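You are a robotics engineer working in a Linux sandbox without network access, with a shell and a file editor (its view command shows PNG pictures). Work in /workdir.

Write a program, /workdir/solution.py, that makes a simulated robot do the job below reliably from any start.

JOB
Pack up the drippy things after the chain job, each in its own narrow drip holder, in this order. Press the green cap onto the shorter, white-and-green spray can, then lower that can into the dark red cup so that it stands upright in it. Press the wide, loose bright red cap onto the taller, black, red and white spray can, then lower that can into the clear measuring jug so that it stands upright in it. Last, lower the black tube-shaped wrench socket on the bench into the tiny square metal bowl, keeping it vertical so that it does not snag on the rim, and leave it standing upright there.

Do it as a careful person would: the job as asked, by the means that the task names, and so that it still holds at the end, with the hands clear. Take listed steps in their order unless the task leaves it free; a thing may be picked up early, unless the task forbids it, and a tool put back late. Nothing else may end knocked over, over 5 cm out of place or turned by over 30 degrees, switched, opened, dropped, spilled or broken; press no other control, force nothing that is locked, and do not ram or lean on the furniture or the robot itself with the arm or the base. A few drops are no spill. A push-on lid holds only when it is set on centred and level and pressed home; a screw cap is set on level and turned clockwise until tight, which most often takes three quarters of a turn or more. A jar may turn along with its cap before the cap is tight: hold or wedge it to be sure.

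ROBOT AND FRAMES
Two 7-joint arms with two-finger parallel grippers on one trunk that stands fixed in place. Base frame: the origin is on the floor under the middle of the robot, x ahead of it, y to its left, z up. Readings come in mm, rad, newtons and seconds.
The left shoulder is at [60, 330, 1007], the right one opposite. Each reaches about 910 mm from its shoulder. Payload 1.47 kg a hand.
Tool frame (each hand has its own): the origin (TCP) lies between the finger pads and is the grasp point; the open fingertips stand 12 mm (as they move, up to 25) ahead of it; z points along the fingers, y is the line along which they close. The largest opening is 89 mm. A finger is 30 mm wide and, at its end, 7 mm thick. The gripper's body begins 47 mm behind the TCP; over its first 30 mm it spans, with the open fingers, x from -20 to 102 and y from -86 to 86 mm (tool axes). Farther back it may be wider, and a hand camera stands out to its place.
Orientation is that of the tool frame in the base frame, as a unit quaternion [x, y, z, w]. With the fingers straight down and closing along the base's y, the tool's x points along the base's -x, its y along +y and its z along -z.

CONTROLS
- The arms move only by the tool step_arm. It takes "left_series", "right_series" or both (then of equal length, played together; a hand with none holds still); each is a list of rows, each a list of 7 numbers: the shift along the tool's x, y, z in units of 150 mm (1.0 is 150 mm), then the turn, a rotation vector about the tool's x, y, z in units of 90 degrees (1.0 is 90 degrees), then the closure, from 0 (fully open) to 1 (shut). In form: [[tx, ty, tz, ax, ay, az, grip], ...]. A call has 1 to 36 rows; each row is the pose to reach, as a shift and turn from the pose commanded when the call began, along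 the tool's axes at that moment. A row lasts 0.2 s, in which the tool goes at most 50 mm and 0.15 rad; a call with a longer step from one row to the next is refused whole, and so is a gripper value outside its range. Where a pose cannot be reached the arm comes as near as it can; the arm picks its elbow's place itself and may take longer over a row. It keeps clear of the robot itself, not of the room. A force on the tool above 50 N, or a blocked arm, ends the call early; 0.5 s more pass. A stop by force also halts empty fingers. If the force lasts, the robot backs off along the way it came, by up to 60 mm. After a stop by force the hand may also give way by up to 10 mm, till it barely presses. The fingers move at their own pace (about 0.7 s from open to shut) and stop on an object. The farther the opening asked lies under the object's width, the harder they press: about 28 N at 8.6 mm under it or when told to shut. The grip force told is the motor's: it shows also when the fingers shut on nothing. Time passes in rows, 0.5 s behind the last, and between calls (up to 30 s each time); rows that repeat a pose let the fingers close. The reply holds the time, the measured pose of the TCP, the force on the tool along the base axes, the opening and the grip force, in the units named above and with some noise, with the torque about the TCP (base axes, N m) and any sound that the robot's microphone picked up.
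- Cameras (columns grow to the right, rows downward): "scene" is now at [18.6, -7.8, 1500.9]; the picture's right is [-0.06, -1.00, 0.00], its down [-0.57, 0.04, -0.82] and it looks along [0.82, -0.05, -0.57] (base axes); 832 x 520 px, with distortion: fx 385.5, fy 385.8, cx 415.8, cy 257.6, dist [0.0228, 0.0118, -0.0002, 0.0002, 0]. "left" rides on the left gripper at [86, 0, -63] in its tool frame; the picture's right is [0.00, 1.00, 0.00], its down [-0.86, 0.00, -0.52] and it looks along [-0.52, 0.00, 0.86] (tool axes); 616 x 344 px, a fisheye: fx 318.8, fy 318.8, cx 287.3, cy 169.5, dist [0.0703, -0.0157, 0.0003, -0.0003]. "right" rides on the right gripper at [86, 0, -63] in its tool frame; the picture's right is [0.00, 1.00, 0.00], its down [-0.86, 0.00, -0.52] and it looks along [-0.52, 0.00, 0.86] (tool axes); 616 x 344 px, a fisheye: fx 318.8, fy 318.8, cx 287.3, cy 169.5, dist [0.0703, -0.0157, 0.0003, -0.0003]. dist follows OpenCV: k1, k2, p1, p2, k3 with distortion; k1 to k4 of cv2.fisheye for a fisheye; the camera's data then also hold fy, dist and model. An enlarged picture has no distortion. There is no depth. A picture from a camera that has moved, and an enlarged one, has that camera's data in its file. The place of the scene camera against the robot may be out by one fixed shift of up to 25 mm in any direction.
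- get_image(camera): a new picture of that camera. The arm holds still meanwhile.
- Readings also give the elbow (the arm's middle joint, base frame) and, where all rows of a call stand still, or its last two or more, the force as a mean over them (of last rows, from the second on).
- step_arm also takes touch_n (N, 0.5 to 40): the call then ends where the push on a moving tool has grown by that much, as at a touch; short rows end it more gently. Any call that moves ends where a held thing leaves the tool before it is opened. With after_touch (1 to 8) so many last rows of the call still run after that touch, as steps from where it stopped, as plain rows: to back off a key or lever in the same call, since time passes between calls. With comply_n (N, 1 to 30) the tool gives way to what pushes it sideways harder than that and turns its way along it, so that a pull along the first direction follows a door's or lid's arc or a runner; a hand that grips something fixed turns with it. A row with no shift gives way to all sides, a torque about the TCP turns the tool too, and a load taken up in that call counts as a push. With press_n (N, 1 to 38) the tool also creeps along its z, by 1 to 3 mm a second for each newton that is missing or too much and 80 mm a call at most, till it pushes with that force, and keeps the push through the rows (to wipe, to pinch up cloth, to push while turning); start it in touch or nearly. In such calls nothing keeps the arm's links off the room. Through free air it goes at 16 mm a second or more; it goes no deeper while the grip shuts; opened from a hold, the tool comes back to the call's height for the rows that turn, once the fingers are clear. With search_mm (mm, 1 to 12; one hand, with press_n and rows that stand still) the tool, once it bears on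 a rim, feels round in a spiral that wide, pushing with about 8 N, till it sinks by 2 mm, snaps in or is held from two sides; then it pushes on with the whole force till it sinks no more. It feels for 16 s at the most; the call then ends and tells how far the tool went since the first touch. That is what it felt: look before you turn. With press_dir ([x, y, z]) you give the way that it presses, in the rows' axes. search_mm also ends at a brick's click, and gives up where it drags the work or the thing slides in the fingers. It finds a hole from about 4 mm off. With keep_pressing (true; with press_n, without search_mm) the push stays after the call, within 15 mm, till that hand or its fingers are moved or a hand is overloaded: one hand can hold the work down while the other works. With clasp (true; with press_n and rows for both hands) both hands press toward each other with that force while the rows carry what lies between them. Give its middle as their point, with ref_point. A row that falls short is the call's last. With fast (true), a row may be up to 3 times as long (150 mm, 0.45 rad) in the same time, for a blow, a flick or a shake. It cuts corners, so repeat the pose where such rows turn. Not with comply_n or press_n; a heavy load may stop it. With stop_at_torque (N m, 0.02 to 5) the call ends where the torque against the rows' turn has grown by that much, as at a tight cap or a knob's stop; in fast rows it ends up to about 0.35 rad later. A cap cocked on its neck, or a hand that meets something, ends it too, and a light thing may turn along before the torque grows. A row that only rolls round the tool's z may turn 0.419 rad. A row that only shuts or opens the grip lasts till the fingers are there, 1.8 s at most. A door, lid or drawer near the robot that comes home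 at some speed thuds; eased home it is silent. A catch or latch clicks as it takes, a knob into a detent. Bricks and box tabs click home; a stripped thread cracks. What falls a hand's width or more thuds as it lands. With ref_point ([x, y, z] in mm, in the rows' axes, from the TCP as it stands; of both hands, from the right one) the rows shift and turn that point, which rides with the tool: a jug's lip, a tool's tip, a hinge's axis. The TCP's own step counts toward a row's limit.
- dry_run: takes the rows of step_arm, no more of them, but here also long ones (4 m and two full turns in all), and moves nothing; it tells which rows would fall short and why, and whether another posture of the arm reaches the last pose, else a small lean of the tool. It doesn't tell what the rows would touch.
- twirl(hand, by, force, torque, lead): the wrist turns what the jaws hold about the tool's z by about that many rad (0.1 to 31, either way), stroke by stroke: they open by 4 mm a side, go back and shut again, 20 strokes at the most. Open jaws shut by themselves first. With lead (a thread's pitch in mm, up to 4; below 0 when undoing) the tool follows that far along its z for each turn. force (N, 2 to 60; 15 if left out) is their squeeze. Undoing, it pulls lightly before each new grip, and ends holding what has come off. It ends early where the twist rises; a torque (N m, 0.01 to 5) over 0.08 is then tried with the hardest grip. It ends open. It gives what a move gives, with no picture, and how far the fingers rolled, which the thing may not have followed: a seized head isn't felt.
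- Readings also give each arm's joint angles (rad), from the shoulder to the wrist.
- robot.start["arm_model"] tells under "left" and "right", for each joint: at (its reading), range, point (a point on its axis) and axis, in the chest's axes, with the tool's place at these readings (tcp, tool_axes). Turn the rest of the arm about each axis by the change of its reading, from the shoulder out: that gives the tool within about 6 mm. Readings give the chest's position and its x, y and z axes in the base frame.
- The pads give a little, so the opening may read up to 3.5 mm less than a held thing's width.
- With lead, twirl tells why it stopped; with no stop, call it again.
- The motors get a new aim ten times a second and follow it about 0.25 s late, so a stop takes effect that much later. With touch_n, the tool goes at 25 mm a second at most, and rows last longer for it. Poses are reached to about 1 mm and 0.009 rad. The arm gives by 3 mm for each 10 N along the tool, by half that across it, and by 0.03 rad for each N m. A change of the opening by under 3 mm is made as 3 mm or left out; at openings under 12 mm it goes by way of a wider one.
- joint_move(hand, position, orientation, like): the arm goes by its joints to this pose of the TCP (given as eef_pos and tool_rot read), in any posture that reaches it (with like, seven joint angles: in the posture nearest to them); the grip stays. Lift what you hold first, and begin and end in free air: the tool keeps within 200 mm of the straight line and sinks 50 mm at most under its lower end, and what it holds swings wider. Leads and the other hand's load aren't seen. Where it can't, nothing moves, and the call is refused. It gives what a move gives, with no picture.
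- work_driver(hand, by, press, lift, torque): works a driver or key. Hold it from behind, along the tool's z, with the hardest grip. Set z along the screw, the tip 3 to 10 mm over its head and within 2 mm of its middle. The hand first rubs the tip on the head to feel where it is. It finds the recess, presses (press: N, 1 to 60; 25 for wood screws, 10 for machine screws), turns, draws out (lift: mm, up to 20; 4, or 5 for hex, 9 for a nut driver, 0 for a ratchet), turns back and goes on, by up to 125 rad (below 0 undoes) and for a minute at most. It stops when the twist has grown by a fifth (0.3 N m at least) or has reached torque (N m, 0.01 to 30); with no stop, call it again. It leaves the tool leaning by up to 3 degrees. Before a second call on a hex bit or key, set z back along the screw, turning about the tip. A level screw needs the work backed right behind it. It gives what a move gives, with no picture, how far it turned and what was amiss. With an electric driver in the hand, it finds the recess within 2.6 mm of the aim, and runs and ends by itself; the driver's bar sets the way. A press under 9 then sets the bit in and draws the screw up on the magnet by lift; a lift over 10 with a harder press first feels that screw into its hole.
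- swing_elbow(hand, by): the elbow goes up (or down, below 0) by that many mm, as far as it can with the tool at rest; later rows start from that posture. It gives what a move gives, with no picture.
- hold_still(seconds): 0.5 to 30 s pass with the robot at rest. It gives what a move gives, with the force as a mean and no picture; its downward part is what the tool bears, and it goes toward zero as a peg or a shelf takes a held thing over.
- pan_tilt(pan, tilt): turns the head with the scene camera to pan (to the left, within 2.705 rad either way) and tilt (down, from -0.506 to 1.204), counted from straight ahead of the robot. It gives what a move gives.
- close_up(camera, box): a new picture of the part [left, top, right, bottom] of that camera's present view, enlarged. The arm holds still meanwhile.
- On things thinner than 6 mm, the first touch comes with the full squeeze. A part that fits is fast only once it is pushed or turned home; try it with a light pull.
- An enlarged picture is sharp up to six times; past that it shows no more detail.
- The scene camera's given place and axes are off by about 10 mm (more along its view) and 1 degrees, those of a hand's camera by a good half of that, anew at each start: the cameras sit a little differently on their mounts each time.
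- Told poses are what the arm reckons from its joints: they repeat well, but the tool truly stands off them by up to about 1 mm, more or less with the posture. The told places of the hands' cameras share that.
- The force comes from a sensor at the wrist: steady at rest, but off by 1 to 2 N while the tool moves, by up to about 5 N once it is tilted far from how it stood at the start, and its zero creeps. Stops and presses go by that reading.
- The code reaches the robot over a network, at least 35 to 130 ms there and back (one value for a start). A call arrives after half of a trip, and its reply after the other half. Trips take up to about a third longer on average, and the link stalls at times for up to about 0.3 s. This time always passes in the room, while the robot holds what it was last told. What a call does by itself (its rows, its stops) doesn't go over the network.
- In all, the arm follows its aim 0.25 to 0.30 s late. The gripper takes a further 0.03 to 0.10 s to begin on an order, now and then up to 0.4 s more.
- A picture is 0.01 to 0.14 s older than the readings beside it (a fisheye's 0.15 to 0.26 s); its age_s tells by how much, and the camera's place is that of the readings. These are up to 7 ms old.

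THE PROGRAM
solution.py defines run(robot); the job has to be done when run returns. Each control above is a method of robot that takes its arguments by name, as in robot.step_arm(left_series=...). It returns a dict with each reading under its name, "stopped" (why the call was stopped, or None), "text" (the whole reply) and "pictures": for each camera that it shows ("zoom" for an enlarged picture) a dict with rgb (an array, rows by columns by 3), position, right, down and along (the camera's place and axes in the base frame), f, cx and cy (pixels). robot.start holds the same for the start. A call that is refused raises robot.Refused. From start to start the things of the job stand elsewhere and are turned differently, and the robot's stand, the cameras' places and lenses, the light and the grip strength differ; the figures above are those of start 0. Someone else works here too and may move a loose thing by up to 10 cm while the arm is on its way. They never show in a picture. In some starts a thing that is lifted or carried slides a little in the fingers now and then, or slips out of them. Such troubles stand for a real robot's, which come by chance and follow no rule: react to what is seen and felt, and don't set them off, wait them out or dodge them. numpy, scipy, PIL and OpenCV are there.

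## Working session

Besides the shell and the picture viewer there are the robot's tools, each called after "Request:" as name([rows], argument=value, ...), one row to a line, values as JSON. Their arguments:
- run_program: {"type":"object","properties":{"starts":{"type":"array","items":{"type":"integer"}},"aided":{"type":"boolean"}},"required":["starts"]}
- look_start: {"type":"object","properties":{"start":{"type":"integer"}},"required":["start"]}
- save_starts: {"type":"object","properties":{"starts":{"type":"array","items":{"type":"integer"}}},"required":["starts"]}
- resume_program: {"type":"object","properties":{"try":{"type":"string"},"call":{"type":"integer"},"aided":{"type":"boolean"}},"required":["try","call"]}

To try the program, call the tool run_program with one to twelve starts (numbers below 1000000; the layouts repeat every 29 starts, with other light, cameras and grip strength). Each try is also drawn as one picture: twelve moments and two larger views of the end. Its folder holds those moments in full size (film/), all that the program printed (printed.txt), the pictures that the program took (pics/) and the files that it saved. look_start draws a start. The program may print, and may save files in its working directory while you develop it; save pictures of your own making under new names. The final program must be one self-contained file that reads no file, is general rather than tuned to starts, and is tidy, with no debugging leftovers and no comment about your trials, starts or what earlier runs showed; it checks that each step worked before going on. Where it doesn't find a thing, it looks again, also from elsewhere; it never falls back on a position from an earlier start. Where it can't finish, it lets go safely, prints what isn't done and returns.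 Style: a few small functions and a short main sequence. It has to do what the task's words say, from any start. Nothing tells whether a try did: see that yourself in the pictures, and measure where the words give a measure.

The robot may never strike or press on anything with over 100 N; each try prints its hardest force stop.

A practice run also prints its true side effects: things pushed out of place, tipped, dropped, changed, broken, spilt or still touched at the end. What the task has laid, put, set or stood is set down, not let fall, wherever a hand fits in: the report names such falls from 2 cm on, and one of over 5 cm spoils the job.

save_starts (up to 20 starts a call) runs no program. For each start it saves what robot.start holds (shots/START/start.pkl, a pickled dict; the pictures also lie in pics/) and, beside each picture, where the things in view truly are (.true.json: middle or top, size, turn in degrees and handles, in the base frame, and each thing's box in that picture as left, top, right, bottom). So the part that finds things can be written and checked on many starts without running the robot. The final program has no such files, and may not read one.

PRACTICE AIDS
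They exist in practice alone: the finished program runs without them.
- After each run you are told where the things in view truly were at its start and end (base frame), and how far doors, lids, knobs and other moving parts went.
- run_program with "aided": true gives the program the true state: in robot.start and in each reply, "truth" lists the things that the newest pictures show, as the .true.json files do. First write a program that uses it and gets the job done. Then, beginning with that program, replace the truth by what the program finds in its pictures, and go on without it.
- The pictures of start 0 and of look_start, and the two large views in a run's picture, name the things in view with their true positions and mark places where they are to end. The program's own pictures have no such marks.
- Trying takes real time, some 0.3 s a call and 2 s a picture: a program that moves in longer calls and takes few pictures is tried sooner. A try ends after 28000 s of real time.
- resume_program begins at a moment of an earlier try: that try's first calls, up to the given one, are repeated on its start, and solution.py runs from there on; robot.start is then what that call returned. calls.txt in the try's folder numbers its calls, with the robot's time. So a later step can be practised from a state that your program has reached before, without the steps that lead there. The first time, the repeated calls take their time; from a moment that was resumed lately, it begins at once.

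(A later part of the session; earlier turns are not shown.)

```bash
cd /workdir; ls; ls runs; wc -l src/*; cat build.sh; cat src/a_head.py src/b_things.py src/d_robot.py
```

```text
__pycache__
build.sh
cal.py
dev.py
ds.py
dv.py
ed.py
exp_head.py
fk.py
harness.py
hs.sh
jh.py
jq.py
lib0.py
mont.py
my
pc.py
pics
pre.py
rp.py
runs
s.txt
sc0.pkl
sc1.pkl
shots
show.py
sm.py
small.pkl
solution.py
src
src_v1
src_v2
start0
t1.py
t10.py
t11.py
t2.py
t20.py
t21.py
t22.py
t3.py
t5.py
t6.py
t7.py
t8.py
t9.py
t_find.py
t_rank.py
tab.py
tr.py
v1.py
v2.py
v3.py
v4.py
003_start0
004_start0
005_start0
006_start1
006_start11
006_start13
006_start14
006_start2
006_start3
006_start4
006_start5
006_start6
006_start7
006_start8
006_start9
007_start0
008_start0
009_start1
009_start2
009_start3
009_start4
009_start5
009_start6
010_start6
011_start3
011_start4
011_start5
011_start6
011_start7
011_start8
012_start8
013_start8
014_start8
015_start10
015_start11
015_start12
015_start13
015_start14
015_start15
015_start16
015_start17
015_start18
015_start19
015_start20
015_start9
016_start10
017_start8
018_start8
019_start0
019_start1
019_start13
019_start2
019_start21
019_start22
019_start23
019_start24
019_start25
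019_start26
019_start27
019_start28
020_start0
020_start1
020_start22
020_start27
020_start4
020_start5
021_start1
021_start14
021_start21
021_start22
021_start5
021_start8
022_start1
022_start14
022_start21
022_start22
022_start5
022_start6
023_start0
023_start1
023_start22
023_start4
023_start5
023_start6
   77 src/a_head.py
  123 src/b_things.py
  216 src/c_vision.py
  139 src/d_robot.py
  144 src/e_find.py
  193 src/f_plan.py
  283 src/g_skills.py
 1175 total
#!/bin/bash
cd /workdir; cat src/*.py > solution.py; [ "$1" = final ] || cat dev.py >> solution.py; python3 -m py_compile solution.py && wc -l solution.py
"""Cap two spray cans, then stand them and a wrench socket in their drip holders.

Lengths are in mm, forces in N. A pose is a 4 x 4 matrix in the base frame; a thing's
own frame has its origin in the middle of its foot and z along its axis.
"""
import copy
import itertools
from dataclasses import dataclass, replace

import cv2
import numpy as np
from scipy import ndimage, signal
from scipy.optimize import least_squares
from scipy.spatial.transform import Rotation

BENCH = 820.0                      # height of the bench top
AREA = (400, 1000, -700, 700)      # x and y range in which things are looked for
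UP = np.array([0.0, 0.0, 1.0])
SIDES = {"left": 1, "right": -1}


class Trouble(Exception):
    """A step did not go as expected."""


# ---------------------------------------------------------------- poses

def pose(position=(0, 0, 0), rotvec=(0, 0, 0)):
    matrix = np.eye(4)
    matrix[:3, :3] = Rotation.from_rotvec(rotvec).as_matrix()
    matrix[:3, 3] = position
    return matrix


def apply(matrix, points):
    return np.asarray(points) @ matrix[:3, :3].T + matrix[:3, 3]


def headed(position, yaw):
    return pose(position, np.radians(yaw) * UP)


def raised(matrix, height):
    return pose(height * UP) @ matrix


def swung(matrix, point, turn):
    return pose(point, turn) @ pose(-point) @ matrix


def apart(here, there):
    """The level distance between two points."""
    return np.linalg.norm((here - there)[:2])


def rotvec(matrix):
    return Rotation.from_matrix(matrix[:3, :3]).as_rotvec()


def tool_pose(position, yaw, lean):
    """Fingers down, leaning by `lean` degrees toward the heading `yaw`, camera on top."""
    matrix = pose(position)
    matrix[:3, :3] = Rotation.from_euler("ZYX", [yaw, -lean, 180], degrees=True).as_matrix()
    return matrix


def blend(start, goal, share):
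    between = start @ pose(rotvec=share * rotvec(np.linalg.inv(start) @ goal))
    between[:3, 3] = start[:3, 3] + share * (goal - start)[:3, 3]
    return between


def distance(start, goal):
    """How far (mm) and by what turn (rad) two poses lie apart."""
    return np.linalg.norm((goal - start)[:3, 3]), np.linalg.norm(rotvec(np.linalg.inv(start) @ goal))


# ---------------------------------------------------------------- the things

@dataclass(eq=False)
class Thing:
    name: str
    profile: list           # (height, radius, whether an edge shows there), from the foot up
    colour: str             # how it stands out from the wood ...
    cue: tuple              # ... within this (height, radius)
    grip: float = 0.0       # how high over its foot the fingertips end when it is held
    turns: tuple = (0,)     # turns about its axis that look different
    pose: np.ndarray = None
    missing: bool = True
    parts: tuple = ()       # of a capped can: the can and the cap

    @property
    def height(self):
        return max(ring[0] for ring in self.profile)

    @property
    def radius(self):
        return max(ring[1] for ring in self.profile)

    @property
    def foot(self):
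        return self.pose[:3, 3]

    @property
    def middle(self):
        return apply(self.pose, self.height / 2 * UP)

    @property
    def top(self):
        return apply(self.pose, self.height * UP)

    @property
    def upright(self):
        return self.pose[2, 2] > 0.95


def can_profile(seam):
    return [(0, 31, 0), (4.5, 31.9, 1), (seam - 3.6, 31.9, 1), (seam + 0.2, 30.6, 0), (seam + 10, 25, 0),
            (seam + 18, 16.1, 1), (seam + 18.5, 13, 1), (seam + 18.5, 8.5, 0), (seam + 29.3, 8.1, 1)]


def cap_profile(height):
    return [(0, 31, 1), (0, 32.7, 1), (height - 4.2, 31.6, 0), (height - 2, 30.7, 0), (height, 27.5, 0)]


def make_things():
    things = [
        Thing("green cap", cap_profile(45.6), "green", (30, 33), grip=4.5),
        Thing("red cap", cap_profile(51), "red", (33, 33), grip=4.5),
        Thing("cup", [(0.5, 40.5, 1), (44.5, 45.2, 1), (44.5, 42.3, 1)], "crimson", (30, 44)),
        Thing("tall can", can_profile(148.5), "grey", (158, 26), grip=148),
        Thing("short can", can_profile(130.5), "grey", (140, 26), grip=125),
        Thing("socket", [(0, 7, 1), (0, 13.8, 1), (39.8, 14, 1), (39.8, 8.9, 1)], "black", (24, 14), grip=23, turns=(0, 20, 40)),
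        Thing("bowl", [(1, 19, 1), (23.3, 19.7, 1), (23.5, 17.5, 1)], "dull", (15, 23), turns=(0, 30, 60)),
        Thing("jug", [(2, 49, 1), (145, 59, 1)], "clear", (145, 59), turns=range(0, 360, 8)),
    ]
    return {thing.name: thing for thing in things}


def capped(can, cap, seam):
    profile = can.profile[:3] + [(seam + z, radius, edge) for z, radius, edge in cap.profile[1:]]
    return replace(can, profile=profile, colour=cap.colour, cue=(seam + cap.cue[0], cap.cue[1]), parts=(can, cap))


def lying(thing):
    """The pose of a thing that lies on its side over the origin, with its top toward x."""
    return pose(thing.radius * UP, (0, np.pi / 2, 0)) @ pose(-thing.height / 2 * UP)


def mesh(thing):
    """Rings of surface points from the middle of the foot to that of the top, and which are edges."""
    corners = [(thing.profile[0][0], 0.1, 0), *thing.profile, (thing.profile[-1][0], 0.1, 0)]
    rings = []
    for low, high in zip(corners, corners[1:]):
        steps = int(abs(high[0] - low[0]) // 4) + 1
        rings += [(*np.add(low[:2], np.subtract(high[:2], low[:2]) * i / steps), low[2] and not i)
                  for i in range(steps)]
    z, radius, edge = np.array(rings + corners[-1:], float).T[..., None]
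    angle = np.linspace(0, 2 * np.pi, 48, endpoint=False)
    if thing.name == "bowl":
        radius = radius / np.linalg.norm([np.cos(angle), np.sin(angle)], 8, axis=0)
    if thing.name == "socket":
        radius = radius / np.cos((angle % (np.pi / 3) - np.pi / 6) * (radius < 12) * (z > 0))
    if thing.name == "jug":
        radius = radius * (1 + 0.23 * np.exp(-((angle - np.pi) / 0.3) ** 2) * (z / thing.height) ** 8)
    points = np.dstack([radius * np.cos(angle), radius * np.sin(angle), z + 0 * angle])
    return apply(thing.pose, points), edge > 0


def posts(thing):
    """Upright cylinders (x, y, radius, top) that enclose a thing."""
    parts = [(0, 0, z, thing.radius) for z in np.linspace(0, thing.height, 7)]
    parts += {"jug": [(72, 0, 0, 15), (90, 0, 0, 15), (-55, 0, 0, 20)], "bowl": [(0, 0, 0, 26)]}.get(thing.name, [])
    parts, top = np.array(parts), mesh(thing)[0][..., 2].max()
    return np.c_[apply(thing.pose, parts[:, :3])[:, :2], parts[:, 3], np.full(len(parts), top)]


def outline(thing, eye):
    """Points and directions of the edges that a thing shows to a camera at `eye`."""
    points, edge = mesh(thing)
    around, along = np.roll(points, -1, 1) - points, np.diff(points, axis=0)
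    normal = np.cross(around[1:] + around[:-1], along)
    front = np.sum(normal * (eye - points[1:] - around[1:] / 2), 2) > 0
    below, above = front[:-1], front[1:]
    rim = edge[1:-1] & (below | above | (thing.colour == "clear")) | (below != above)
    side = front != np.roll(front, 1, 1)
    edges = [((points + around / 2)[1:-1][rim], around[1:-1][rim]), ((points[:-1] + along / 2)[side], along[side])]
    if thing.name == "jug":
        edges += handle_outline(thing, eye)
    return map(np.vstack, zip(*edges))


def handle_outline(jug, eye):
    spine = np.vstack([np.linspace((62, 0, 133), (86, 0, 133), 14), np.linspace((96, 0, 116), (94, 0, 35), 26)])
    ways = np.repeat([(1, 0, 0), (0, 0, -1)], (14, 26), 0)
    across = np.cross(ways, apply(np.linalg.inv(jug.pose), eye) - spine) * (6.5, 10.5, 6.5)
    across *= (6.5, 10.5, 6.5) / np.linalg.norm(across, axis=1, keepdims=True)
    return [(apply(jug.pose, spine + sign * across), ways @ jug.pose[:3, :3].T) for sign in (1, -1)]


# ---------------------------------------------------------------- the robot

def finger_length(gap):
    """How far the fingertips stand ahead of the TCP."""
    return np.interp(gap, (0, 30, 66, 89), (25.3, 25.9, 20.9, 13.4))


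def open_gap(thing):
    return 2 * thing.radius + 16


def hand_balls(tool, gap):
    """Balls (x, y, z, radius) that cover a hand with its camera."""
    tip, half = finger_length(gap), gap / 2
    balls = [(x, half + 4.5, tip - back, 5.5) for x in (-10, 0, 10) for back in (5, 14, 23)]
    balls += [(-6, half + 10, -16, 11), (6, half + 10, -16, 11), (0, half + 22, -38, 15), (0, half / 2 + 48, -58, 17),
              (0, 12, -67, 21), (0, 35, -67, 21), (0, 25, -97, 32), (0, 15, -130, 38), (0, 15, -165, 42),
              (-45, 10, -98, 20), (-45, 10, -120, 20)]
    balls += [(x, -y, z, radius) for x, y, z, radius in balls]
    balls = np.array(balls + [(88, 0, -85, 27), (55, 0, -118, 16), (0, 0, -205, 45), (0, 0, -247, 48)])
    return np.c_[apply(tool, balls[:, :3]), balls[:, 3]]


def shoulder(hand):
    return np.array([60, 330 * SIDES[hand], 1007])


def wrist(tool, toward):
    """The wrist's middle, which stands off the tool's axis on the side of `toward`."""
    side = apply(np.linalg.inv(tool), toward)[:2]
    return apply(tool, [*(76 * side / np.linalg.norm(side)), -247])


def link_balls(start, end):
    return np.c_[np.linspace(start, end, 10), np.full(10, 60)]


class Rig:
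    """The robot, with what is known about its cameras and the things."""

    def __init__(self, robot):
        self.robot, self.state = robot, dict(robot.start)
        self.things, self.surveys = make_things(), 0
        self.mounts, self.wood, self.overview = {}, {}, None
        self.room, self.front = None, np.inf
        self.closure, self.hand = dict.fromkeys(SIDES, 0.0), "left"
        self.held, self.in_hand, self.taken_from = None, None, None
        self.snapped, self.aim, self.failed = False, pose(), []

    def call(self, control, **arguments):
        try:
            reply = getattr(self.robot, control)(**arguments)
        except self.robot.Refused as refusal:
            raise Trouble(f"{control} was refused: {refusal}")
        self.state.update(reply)
        self.snapped |= "snap" in reply.get("heard", "")
        if self.held:
            thing, thing.pose = self.held, self.tool() @ self.in_hand
            if abs(self.gap() - 2 * thing.radius) > 6 or self.state[f"{self.hand}_grasp_force"] < 6:
                self.held, thing.missing, thing.pose = None, True, pose((*thing.middle[:2], BENCH))
                self.open(open_gap(thing))
                raise Trouble(f"the {thing.name} has left the fingers")
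        return reply

    def balk(self, reason):
        """Give up the pose that the hand is working toward, and shun it from now on."""
        self.failed.append(self.aim)
        raise Trouble(reason)

    def tool(self, hand=None):
        hand = hand or self.hand
        return pose(self.state[f"{hand}_eef_pos"], Rotation.from_quat(self.state[f"{hand}_tool_rot"]).as_rotvec())

    def gap(self, hand=None):
        return self.state[f"{hand or self.hand}_finger_gap"]

    def force(self):
        return np.array(self.state[f"{self.hand}_ft_force"])

    def rows(self, poses, hand=None):
        hand = hand or self.hand
        steps = [np.linalg.inv(self.tool(hand)) @ goal for goal in poses]
        return {f"{hand}_series": [[*(step[:3, 3] / 150), *(rotvec(step) / (np.pi / 2)), self.closure[hand]]
                                   for step in steps]}

    def move(self, *goals, step=35, **options):
        """Go through these poses in straight lines; tell why the hand stopped early, if it did."""
        poses = []
        for start, goal in zip([self.tool(), *goals], goals):
            shift, turn = distance(start, goal)
            count = int(max(shift / step, turn / 0.12)) + 1
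            poses += [blend(start, goal, (i + 1) / count) for i in range(count)]
        for first in range(0, len(poses), 36):
            stopped = self.call("step_arm", **self.rows(poses[first:first + 36]), **options)["stopped"]
            if stopped:
                return stopped
        return None

    def glide(self, *goals, step=35):
        if self.move(*goals, step=step):
            self.balk("the hand met something")

    def align(self, goal, within=1.0):
        for _ in range(3):
            shift, turn = distance(self.tool(), goal)
            if shift < within and turn < within / 70:
                return
            self.glide(goal, step=15)
        if distance(self.tool(), goal)[0] > 3 + within:
            self.balk("the hand does not get there")

    def open(self, gap):
        self.closure[self.hand] = 1 - gap / 89
        self.call("step_arm", **self.rows([self.tool()]))

    def picture(self, camera, points=None):
        """A picture, enlarged on `points` where they are given, with the robot masked."""
        if points is None:
            view = View(camera, self.call("get_image", camera=camera)["pictures"][camera])
        else:
            pixels = np.clip(self.overview.project(points), 0, self.overview.free.shape[::-1])
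            box = [int(value) for value in (*pixels.min(0), *pixels.max(0))]
            view = View(camera, self.call("close_up", camera=camera, box=box)["pictures"]["zoom"])
        view.pose, view.wood = view.pose @ self.mounts.get(camera, pose()), self.wood.get(camera)
        for hand in SIDES:
            tool, elbow = self.tool(hand), self.state[f"{hand}_elbow"]
            balls = np.vstack([hand_balls(tool, self.gap(hand)), link_balls(wrist(tool, elbow), elbow),
                               link_balls(shoulder(hand), elbow)])
            view = view.covered(ball[:3] + ball[3] * BALL for ball in balls)
        return view


BALL = Rotation.create_group("I").apply([0.3, 0.2, 0.93])


def box_corners(x, y, heights):
    return np.array(list(itertools.product(x, y, np.add(heights, BENCH))))
```

```bash
cd /workdir; cat src/f_plan.py src/g_skills.py
```

```text
# ---------------------------------------------------------------- planning

HOME_JOINTS = [-0.6, -0.55, 0, 2.05, 0.25, 1.15, -0.55]
LEANS = (15, 23, 30, 38, 45, 53, 60, 68)
REACH = 630                        # from the shoulder to the wrist, a little short of stretched
MARGIN = 15                        # kept from everything while travelling
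CLUTTER = 30                       # height of the flat things that lie about


def home_pose(hand):
    return tool_pose((400, 560 * SIDES[hand], 1200), 0, 31)


def in_reach(hand, tool):
    return 230 < np.linalg.norm(wrist(tool, shoulder(hand)) - shoulder(hand)) < REACH


def body_balls(hand, tool, gap):
    joint = wrist(tool, shoulder(hand) - 400 * UP)
    return np.vstack([hand_balls(tool, gap), link_balls(joint, (joint + shoulder(hand) + 150 * UP) / 2)])


def obstacles(rig, *but):
    return np.vstack([posts(thing) for thing in rig.things.values() if thing.pose is not None and thing not in but])


def gaps_to(balls, cylinders):
    """For each ball and upright cylinder: the gap beside it, and that over its top."""
    beside = np.linalg.norm(balls[:, None, :2] - cylinders[:, :2], axis=2) - cylinders[:, 2]
    return beside - balls[:, 3:], balls[:, 2:3] - balls[:, 3:] - cylinders[:, 3]


def rating(rig, hand, tool, gap, cylinders, lift):
    """How good a pose is to work at, coming from `lift` above; below zero where it will not do."""
    balls = body_balls(hand, tool, gap)
    if not (in_reach(hand, tool) and in_reach(hand, raised(tool, lift))) or min(balls[:, 2] - balls[:, 3]) < BENCH:
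        return -np.inf
    room = np.maximum(*gaps_to(balls, cylinders)).min()
    outward = (tool[:3, 3] - shoulder(hand))[:2]
    twist = distance(tool, tool_pose(tool[:3, 3], np.degrees(np.arctan2(*outward[::-1])), 28))[1]
    doubt = sum(np.exp(-np.dot(distance(failed, tool), (1 / 40, 1))) for failed in rig.failed)
    return min(room, 25) - 8 * twist - 20 * doubt if room > 3 else -np.inf


def route(hand, start, goal, gap, cylinders, load=None):
    """A low way from start to goal, or to just over it, that passes round or over the things.
    `load` holds the carried thing's points in the tool frame."""
    shift, turn = distance(start, goal)
    shares = np.linspace(0, 1, int(max(shift / 25, turn / 0.15)) + 2)
    sideways = np.cross(UP, (goal - start)[:3, 3]) / (shift + 1)
    ways = []
    for bow in (0, -70, 70, -140, 140) if shift > 120 else (0,):
        poses = [pose(bow * np.sin(np.pi * share) * sideways) @ blend(start, goal, share) for share in shares]
        clear = np.array([tool[2, 3] + lift_needed(hand, tool, gap, cylinders, load) for tool in poses])
        heights = ndimage.maximum_filter1d(clear, 3)
        heights = np.minimum(np.maximum.accumulate(heights), np.maximum.accumulate(heights[::-1])[::-1])
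        way = [raised(tool, z - tool[2, 3]) for tool, z in zip([*poses, goal], [*heights, clear[-1]])]
        if all(in_reach(hand, tool) for tool in way[2:]):
            ways.append((heights.max() + 0.4 * abs(bow), way))
    return min(ways, key=lambda way: way[0])[1] if ways else None


def lift_needed(hand, tool, gap, cylinders, load):
    balls = body_balls(hand, tool, gap)
    if load is not None:
        balls = np.vstack([balls, np.c_[apply(tool, load), np.zeros(len(load))]])
    beside, over = gaps_to(balls, cylinders)
    lowest = min(over[beside < MARGIN].min(initial=np.inf), min(balls[:, 2] - balls[:, 3]) - BENCH - CLUTTER)
    return max(0, MARGIN - lowest)


def load_points(thing, in_hand):
    return mesh(replace(thing, pose=in_hand))[0][::3, ::3].reshape(-1, 3)


def arm_follows(rig, hand, poses):
    picks = np.unique(np.linspace(0, len(poses) - 1, 36).astype(int))
    return "fall short" not in rig.call("dry_run", **rig.rows([poses[i] for i in picks], hand))["text"]


def holding_pose(thing, point, yaw, lean):
    """The tool's pose for taking a thing with the pads reaching down to `point`."""
    spare = finger_length(2 * thing.radius) - 20
    height = 20 * np.cos(np.radians(lean)) + 15 * np.sin(np.radians(abs(lean)))
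    return tool_pose(point + height * UP, yaw, lean) @ pose((0, 0, -spare))


def holds(thing):
    """Groups of tool poses that take a thing as it rests."""
    x, y, z = thing.pose[:3, 2]
    if abs(z) > 0.7:
        point = thing.middle + (thing.grip - thing.height / 2) * UP
        return [[holding_pose(thing, point, yaw, lean) for yaw in range(0, 360, 10)] for lean in LEANS]
    heading, below = np.degrees(np.arctan2(y, x)), min(thing.radius - 4, 24) * UP
    middle, end = thing.height * np.linspace(0.3, 0.65, 4), [max(0.65 * thing.height, thing.height - 26)]
    grips = [(middle, turn, lean) for turn in (0, 180) for lean in (0, 15, 23)]
    grips += [(end, turn, sign * lean) for turn, sign in ((0, -1), (180, 1)) for lean in LEANS[1:7]]
    return [[holding_pose(thing, apply(thing.pose, spot * UP) - below, heading + turn, lean) for spot in spots]
            for spots, turn, lean in grips]


def seating_pose(in_hand, seat):
    """The tool's pose that brings the held thing to `seat`, with the fingers pointing along the seat's x."""
    grasp = np.linalg.inv(in_hand)
    return seat @ pose(rotvec=-np.arctan2(grasp[1, 2], grasp[0, 2]) * UP) @ grasp


def seats_on(target, floor):
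    return [headed(target.foot + floor * UP, yaw) for yaw in range(-130, 131, 10)]


def free_seats(rig, thing, near):
    """Poses on the bare bench, those closest to `near` first: a list of standing ones and one of lying ones."""
    places = sorted(level_grid(0, 50)[2:7].reshape(-1, 3), key=lambda place: apart(place, near))
    cylinders, spine = obstacles(rig, thing), np.outer(np.linspace(0, thing.height, 5), UP)

    def is_free(seat):
        balls = np.c_[apply(seat, spine), np.full(len(spine), thing.radius + MARGIN)]
        room = ndimage.map_coordinates(rig.room, (balls[:, :2] - AREA[::2]).T / 5, order=0)
        return all(room > balls[:, 3]) and gaps_to(balls, cylinders)[0].min() > MARGIN

    standing = [headed(place, yaw) for place in places for yaw in range(-120, 121, 20)]
    crosswise = [headed(place, yaw) @ lying(thing) for place in places for yaw in (-120, -90, -60, 60, 90, 120)]
    return [list(filter(is_free, seats)) for seats in (standing, crosswise)]


def best_of(options, count):
    return sorted([option for option in options if option[0] > -np.inf], key=lambda option: -option[0])[:count]


def rated_seats(rig, hand, thing, in_hand, seats, target):
    """The best (rating, seat) for putting a thing down, in or on the target if there is one."""
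    cylinders, options = obstacles(rig, thing, target), []
    for rank, seat in enumerate(seats):
        lift = MARGIN + (target.top[2] - seat[2, 3] if target else CLUTTER)
        put = seating_pose(in_hand, seat)
        options.append((rating(rig, hand, put, open_gap(thing), cylinders, lift) - rank / 50, seat))
    return best_of(options, 20)


def grasp_options(rig, thing, seats, target):
    """Hands and poses with which a thing may be both taken and put, the best first."""
    cylinders, options = obstacles(rig, thing), []
    for hand, group in itertools.product(SIDES, holds(thing)):
        takes = [(rating(rig, hand, take, open_gap(thing), cylinders, 70) - apart(take[:3, 3], thing.middle) / 6, take)
                 for take in group]
        for rated, take in best_of(takes, 3):
            in_hand = np.linalg.inv(take) @ thing.pose
            options += [(rated + more, hand, take, in_hand, seating_pose(in_hand, seat))
                        for more, seat in rated_seats(rig, hand, thing, in_hand, seats, target)[:3]]
    return best_of(options, 60)


def plan_grasp(rig, thing, seats, target=None):
    """The hand and its pose for taking a thing so that it can then be put on one of the seats, if there is a way."""
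    for _, hand, take, in_hand, put in grasp_options(rig, thing, seats, target):
        there = route(hand, rig.tool(hand), take, open_gap(thing), obstacles(rig))
        onward = route(hand, take, put, 2 * thing.radius, obstacles(rig, thing), load_points(thing, in_hand))
        if there and onward and arm_follows(rig, hand, [*there, take, *onward, put]):
            return hand, take
    return None


def plan_seat(rig, seats, target=None):
    """The seat on which the held thing can best be put, if there is a way."""
    for _, seat in rated_seats(rig, rig.hand, rig.held, rig.in_hand, seats, target):
        if take_aim(rig, seating_pose(rig.in_hand, seat)):
            return seat
    return None


def plan_press(rig, cap):
    """The pose in which the shut fingertips touch the middle of a cap."""
    tools = [tool_pose(cap.top, yaw, lean) @ pose((13, 0, -24.5)) for yaw in range(-90, 91, 15) for lean in LEANS]
    options = [(rating(rig, rig.hand, raised(tool, 8), 0, obstacles(rig), 30) - 20 * tool[2, 2], tool)
               for tool in tools]
    for _, tool in best_of(options, 10):
        if take_aim(rig, tool):
            return tool
    raise Trouble(f"no way to press on the {cap.name}")


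def take_aim(rig, goal):
    """Make this the pose to work toward; tell whether the hand can get there."""
    rig.aim, way = goal, way_to(rig, goal)
    return way and arm_follows(rig, rig.hand, [*way, goal])


def way_to(rig, goal):
    load = load_points(rig.held, rig.in_hand) if rig.held else None
    return route(rig.hand, rig.tool(), goal, rig.gap(), obstacles(rig, rig.held), load)


# ---------------------------------------------------------------- handling

def travel(rig, *goals):
    """Go to the first goal that can be reached, or as low over it as keeps clear of everything."""
    for goal in goals:
        way = way_to(rig, goal)
        if way:
            rig.glide(*way)
            return rig.align(way[-1], within=3)
    rig.balk("no free way")


def park(rig):
    """Go home, or where no straight way leads there, just up; then take the home posture by the joints."""
    try:
        if distance(rig.tool(), home_pose(rig.hand))[0] > 20:
            travel(rig, home_pose(rig.hand))
    except Trouble:
        rig.move(raised(rig.tool(), BENCH + 350 - rig.tool()[2, 3]))
    swing_home(rig, rig.hand)


def swing_home(rig, hand):
    home = home_pose(hand)
    rig.call("joint_move", hand=hand, position=list(home[:3, 3]), like=HOME_JOINTS,
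             orientation=list(Rotation.from_matrix(home[:3, :3]).as_quat()))


def look_over(rig, tool, thing, above_middle=0):
    """Draw back from a pose till the hand's camera has the thing by that angle over its middle, and look.
    Where the arm cannot, it goes aside instead."""
    offset = apply(tool, (86, 0, -63)) - (thing.top if thing.upright else thing.middle)
    heading = np.cross(UP, tool[:3, 1])
    slant = np.arctan2(tool[:3, 2] @ heading, -tool[2, 2]) + np.radians(above_middle - 31)
    back = np.clip(offset @ heading + offset[2] * np.tan(slant), 0, 200) * heading
    travel(rig, *[pose(aside * tool[:3, 1] - share * back) @ tool
                  for share, aside in ((1, 0), (0.7, 0), (0.4, 70), (0.4, -70), (0, 80), (0, -80), (0, 0))])
    look(rig, thing)


def grasp(rig, thing, take):
    """Close the fingers on a thing, with the planned pose corrected by two looks."""
    planned, rig.aim = thing.middle, take
    rig.open(open_gap(thing))
    look_over(rig, raised(take, 80), thing)
    travel(rig, pose(thing.middle - planned) @ take)
    look(rig, thing)
    take = pose(thing.middle - planned) @ take
    rig.align(raised(take, rig.tool()[2, 3] - take[2, 3]), within=2)
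    if rig.move(take, step=10, touch_n=4):
        rig.balk(f"the hand met something beside the {thing.name}")
    rig.align(take)
    rig.open(0)
    if abs(rig.gap() - 2 * thing.radius) > 4:
        rig.open(open_gap(thing))
        rig.balk(f"the {thing.name} is not between the fingers")
    rig.held, rig.in_hand, rig.taken_from = thing, np.linalg.inv(rig.tool()) @ thing.pose, replace(thing)


def pick(rig, thing, hand, take):
    """Take a thing, lift it till it hangs free, and make sure that it has come along and is held deep enough."""
    rig.hand = hand
    grasp(rig, thing, take)
    take, empty, deep = rig.tool(), rig.force(), np.linalg.inv(rig.in_hand)
    rig.in_hand[1, 3] -= (rig.in_hand @ np.r_[deep[2, 3] * UP, 1])[1]
    rig.glide(raised(take, 22 + 2 * apart(take[:3, 3], thing.middle)), step=20)
    look(rig, thing)
    weightless = thing.parts and (empty - rig.force())[2] < 1.2
    if weightless or distance(deep, np.linalg.inv(rig.in_hand))[0] > 0.4 * (thing.height - thing.grip):
        rig.move(take, step=5, touch_n=4)
        let_go(rig, rig.taken_from.pose)
        if weightless and distance(rig.tool(), take)[0] < 10:
            uncap(rig, thing)
        raise Trouble(f"the {thing.name} has not come along")


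def uncap(rig, thing):
    """The hand has lifted the cap without its can, and has put it back."""
    can, cap = thing.parts
    can.pose, cap.pose = thing.pose, thing.pose @ pose((thing.height - cap.height) * UP)
    rig.things.update({can.name: can, cap.name: cap})
    rig.snapped = False


def lower(rig, seat, slack=8):
    """Go straight down till the held thing touches its seat; tell its pose there."""
    start, put = rig.tool(), seating_pose(rig.in_hand, seat)
    rig.snapped = False
    touched = rig.move(raised(put, slack), step=10, touch_n=4) or rig.move(raised(put, -slack - 4), step=2.5, touch_n=3)
    if not touched or rig.tool()[2, 3] - put[2, 3] > slack + 1:
        rig.glide(start, step=15)
        rig.balk(f"the {rig.held.name} has not come down on its seat")
    return put @ rig.in_hand


def let_go(rig, resting):
    """Open the fingers; the thing stays below them, as high and turned as in the resting pose."""
    thing, rig.held = rig.held, None
    thing.pose = pose((thing.pose - resting)[:3, 3] * (1, 1, 0)) @ resting
    rig.open(open_gap(thing))


def set_down(rig, near):
    """Put the held thing on a free place, upright if the arm can do that."""
    for seats in free_seats(rig, rig.held, near):
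        seat = plan_seat(rig, seats)
        if seat is not None:
            travel(rig, seating_pose(rig.in_hand, seat))
            look(rig, rig.held)
            rig.align(raised(seating_pose(rig.in_hand, seat), CLUTTER), within=2)
            return let_go(rig, lower(rig, seat, CLUTTER))
    raise Trouble(f"no free place for the {rig.held.name}")


def relocate(rig, thing, near):
    """Stand a fallen or awkwardly placed thing on a free place, or else lay it so that the next try can."""
    for seats in free_seats(rig, thing, near):
        plan = plan_grasp(rig, thing, seats)
        if plan:
            pick(rig, thing, *plan)
            return set_down(rig, near)
    raise Trouble(f"no way to take the {thing.name}")


def bring(rig, thing, target, floor):
    """Carry a thing upright over the target and lower it till its foot rests `floor` over the target's."""
    if rig.held is not thing:
        plan = plan_grasp(rig, thing, seats_on(target, floor), target)
        if not plan:
            relocate(rig, thing, target.foot)
            raise Trouble(f"the {thing.name} had to be moved first")
        pick(rig, thing, *plan)
    seat, planned, depth = plan_seat(rig, seats_on(target, floor), target), target.foot.copy(), target.height - floor
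    if seat is None:
        set_down(rig, target.foot)
        raise Trouble(f"the {thing.name} has to be taken anew")

    def put(height):
        return seating_pose(rig.in_hand, pose(target.foot - planned + height * UP) @ seat)

    look_over(rig, put(depth + MARGIN), target, 14)
    travel(rig, put(0))
    look(rig, target)
    rig.align(put(depth + 8))
    return lower(rig, pose(target.foot - planned) @ seat)


def push(rig, force, free):
    """Push down with a force, giving way sideways; `free` is the force read in free air."""
    sideways = 0.6 * (rig.force() - free) * (1, 1, 0)
    return rig.call("step_arm", **rig.rows([pose(sideways) @ rig.tool()] * 5), press_n=force,
                    press_dir=list(-rig.tool()[2, :3]))["stopped"]


def push_till_snap(rig, forces):
    free = rig.force() * (1, 1, 0)
    for force in forces:
        if rig.snapped or push(rig, force, free):
            break
    push(rig, 1.5, free)


def press_with_fingertips(rig, cap):
    look_over(rig, raised(rig.tool(), 80), cap)
    rig.open(0)
    touch = plan_press(rig, cap)
    travel(rig, touch)
    rig.align(raised(touch, 8))
    if not rig.move(raised(touch, -6), step=3, touch_n=3):
        raise Trouble(f"the {cap.name} is not on its can")
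    push_till_snap(rig, range(8, 39, 5))


def put_on_cap(rig, cap, can, seam):
    """Seat the cap with what force the grip can bear; if that does not snap it on, press on its top."""
    if not stands_on(rig, cap, can, seam):
        seated = bring(rig, cap, can, seam)
        push_till_snap(rig, range(4, 21, 4))
        let_go(rig, seated)
        can.pose[:2, 3] = cap.foot[:2]
    if not rig.snapped:
        press_with_fingertips(rig, cap)
    if not rig.snapped:
        raise Trouble(f"the {cap.name} has not snapped on")
    rig.things[can.name] = capped(can, rig.things.pop(cap.name), seam)


def stand_in(rig, thing, holder, floor):
    let_go(rig, bring(rig, thing, holder, floor))
    look_over(rig, raised(rig.tool(), 80), thing)


# ---------------------------------------------------------------- the job

STEPS = [(put_on_cap, "green cap", "short can", 130), (stand_in, "short can", "cup", 4),
         (put_on_cap, "red cap", "tall can", 147.5), (stand_in, "tall can", "jug", 3),
         (stand_in, "socket", "bowl", 3)]
ROUNDS = 20


def stands_on(rig, thing, target, floor):
    if thing is rig.held or thing.missing or target.missing:
        return False
    return (apart(thing.foot, target.foot) < target.radius - thing.radius + 5 and thing.upright
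            and abs(thing.foot[2] - target.foot[2] - floor) < 8)


def open_steps(rig):
    """The steps that do not hold yet, that of the held thing first. A cap that is on is part of its can."""
    steps = [(skill, rig.things[name], rig.things[target], floor)
             for skill, name, target, floor in STEPS if name in rig.things]
    return sorted([step for step in steps if step[0] is put_on_cap or not stands_on(rig, *step[1:])],
                  key=lambda step: step[1] is not rig.held)


def get_ready(rig):
    for hand in SIDES:
        swing_home(rig, hand)
    rig.call("pan_tilt", pan=0, tilt=0.8)
    rig.overview = rig.picture("scene")


def any_missing(rig):
    return any(thing.missing for thing in rig.things.values())


def take_stock(rig):
    """See where everything is now; search with the hands' cameras too for what is missing."""
    if not rig.overview:
        get_ready(rig)
    if not rig.held or not rig.taken_from.upright:
        clear_hands(rig)
    if rig.held or not any_missing(rig):
        views = bench_pictures(rig)
        for thing in rig.things.values():
            if thing is not rig.held:
                find(rig, thing, views, within=130)
    if any_missing(rig):
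        clear_hands(rig)
        survey(rig)


def clear_hands(rig):
    if rig.held:
        set_down(rig, rig.held.foot)
    park(rig)


def leave_here(rig):
    """The last way to free the hand: straight down till the held thing bears on something."""
    if rig.held:
        rig.move(raised(rig.tool(), BENCH - rig.tool()[2, 3]), step=5, touch_n=4)
        let_go(rig, rig.held.pose)
        park(rig)


def do_step(rig, skill, thing, target, floor):
    for needed in (target, thing):
        if needed.missing:
            raise Trouble(f"the {needed.name} is not found")
        if needed is not rig.held and not needed.upright:
            clear_hands(rig)
            return relocate(rig, needed, target.foot)
    skill(rig, thing, target, floor)


def run(robot):
    rig = Rig(robot)
    for _ in range(ROUNDS):
        try:
            take_stock(rig)
            if not open_steps(rig):
                break
            do_step(rig, *open_steps(rig)[0])
        except Trouble as trouble:
            print(trouble)
    for way_out in (clear_hands, leave_here):
        try:
            way_out(rig)
        except Trouble as trouble:
            print(trouble)
    for _, thing, target, _ in open_steps(rig):
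        print(f"not done: {thing.name} to {target.name}")
```

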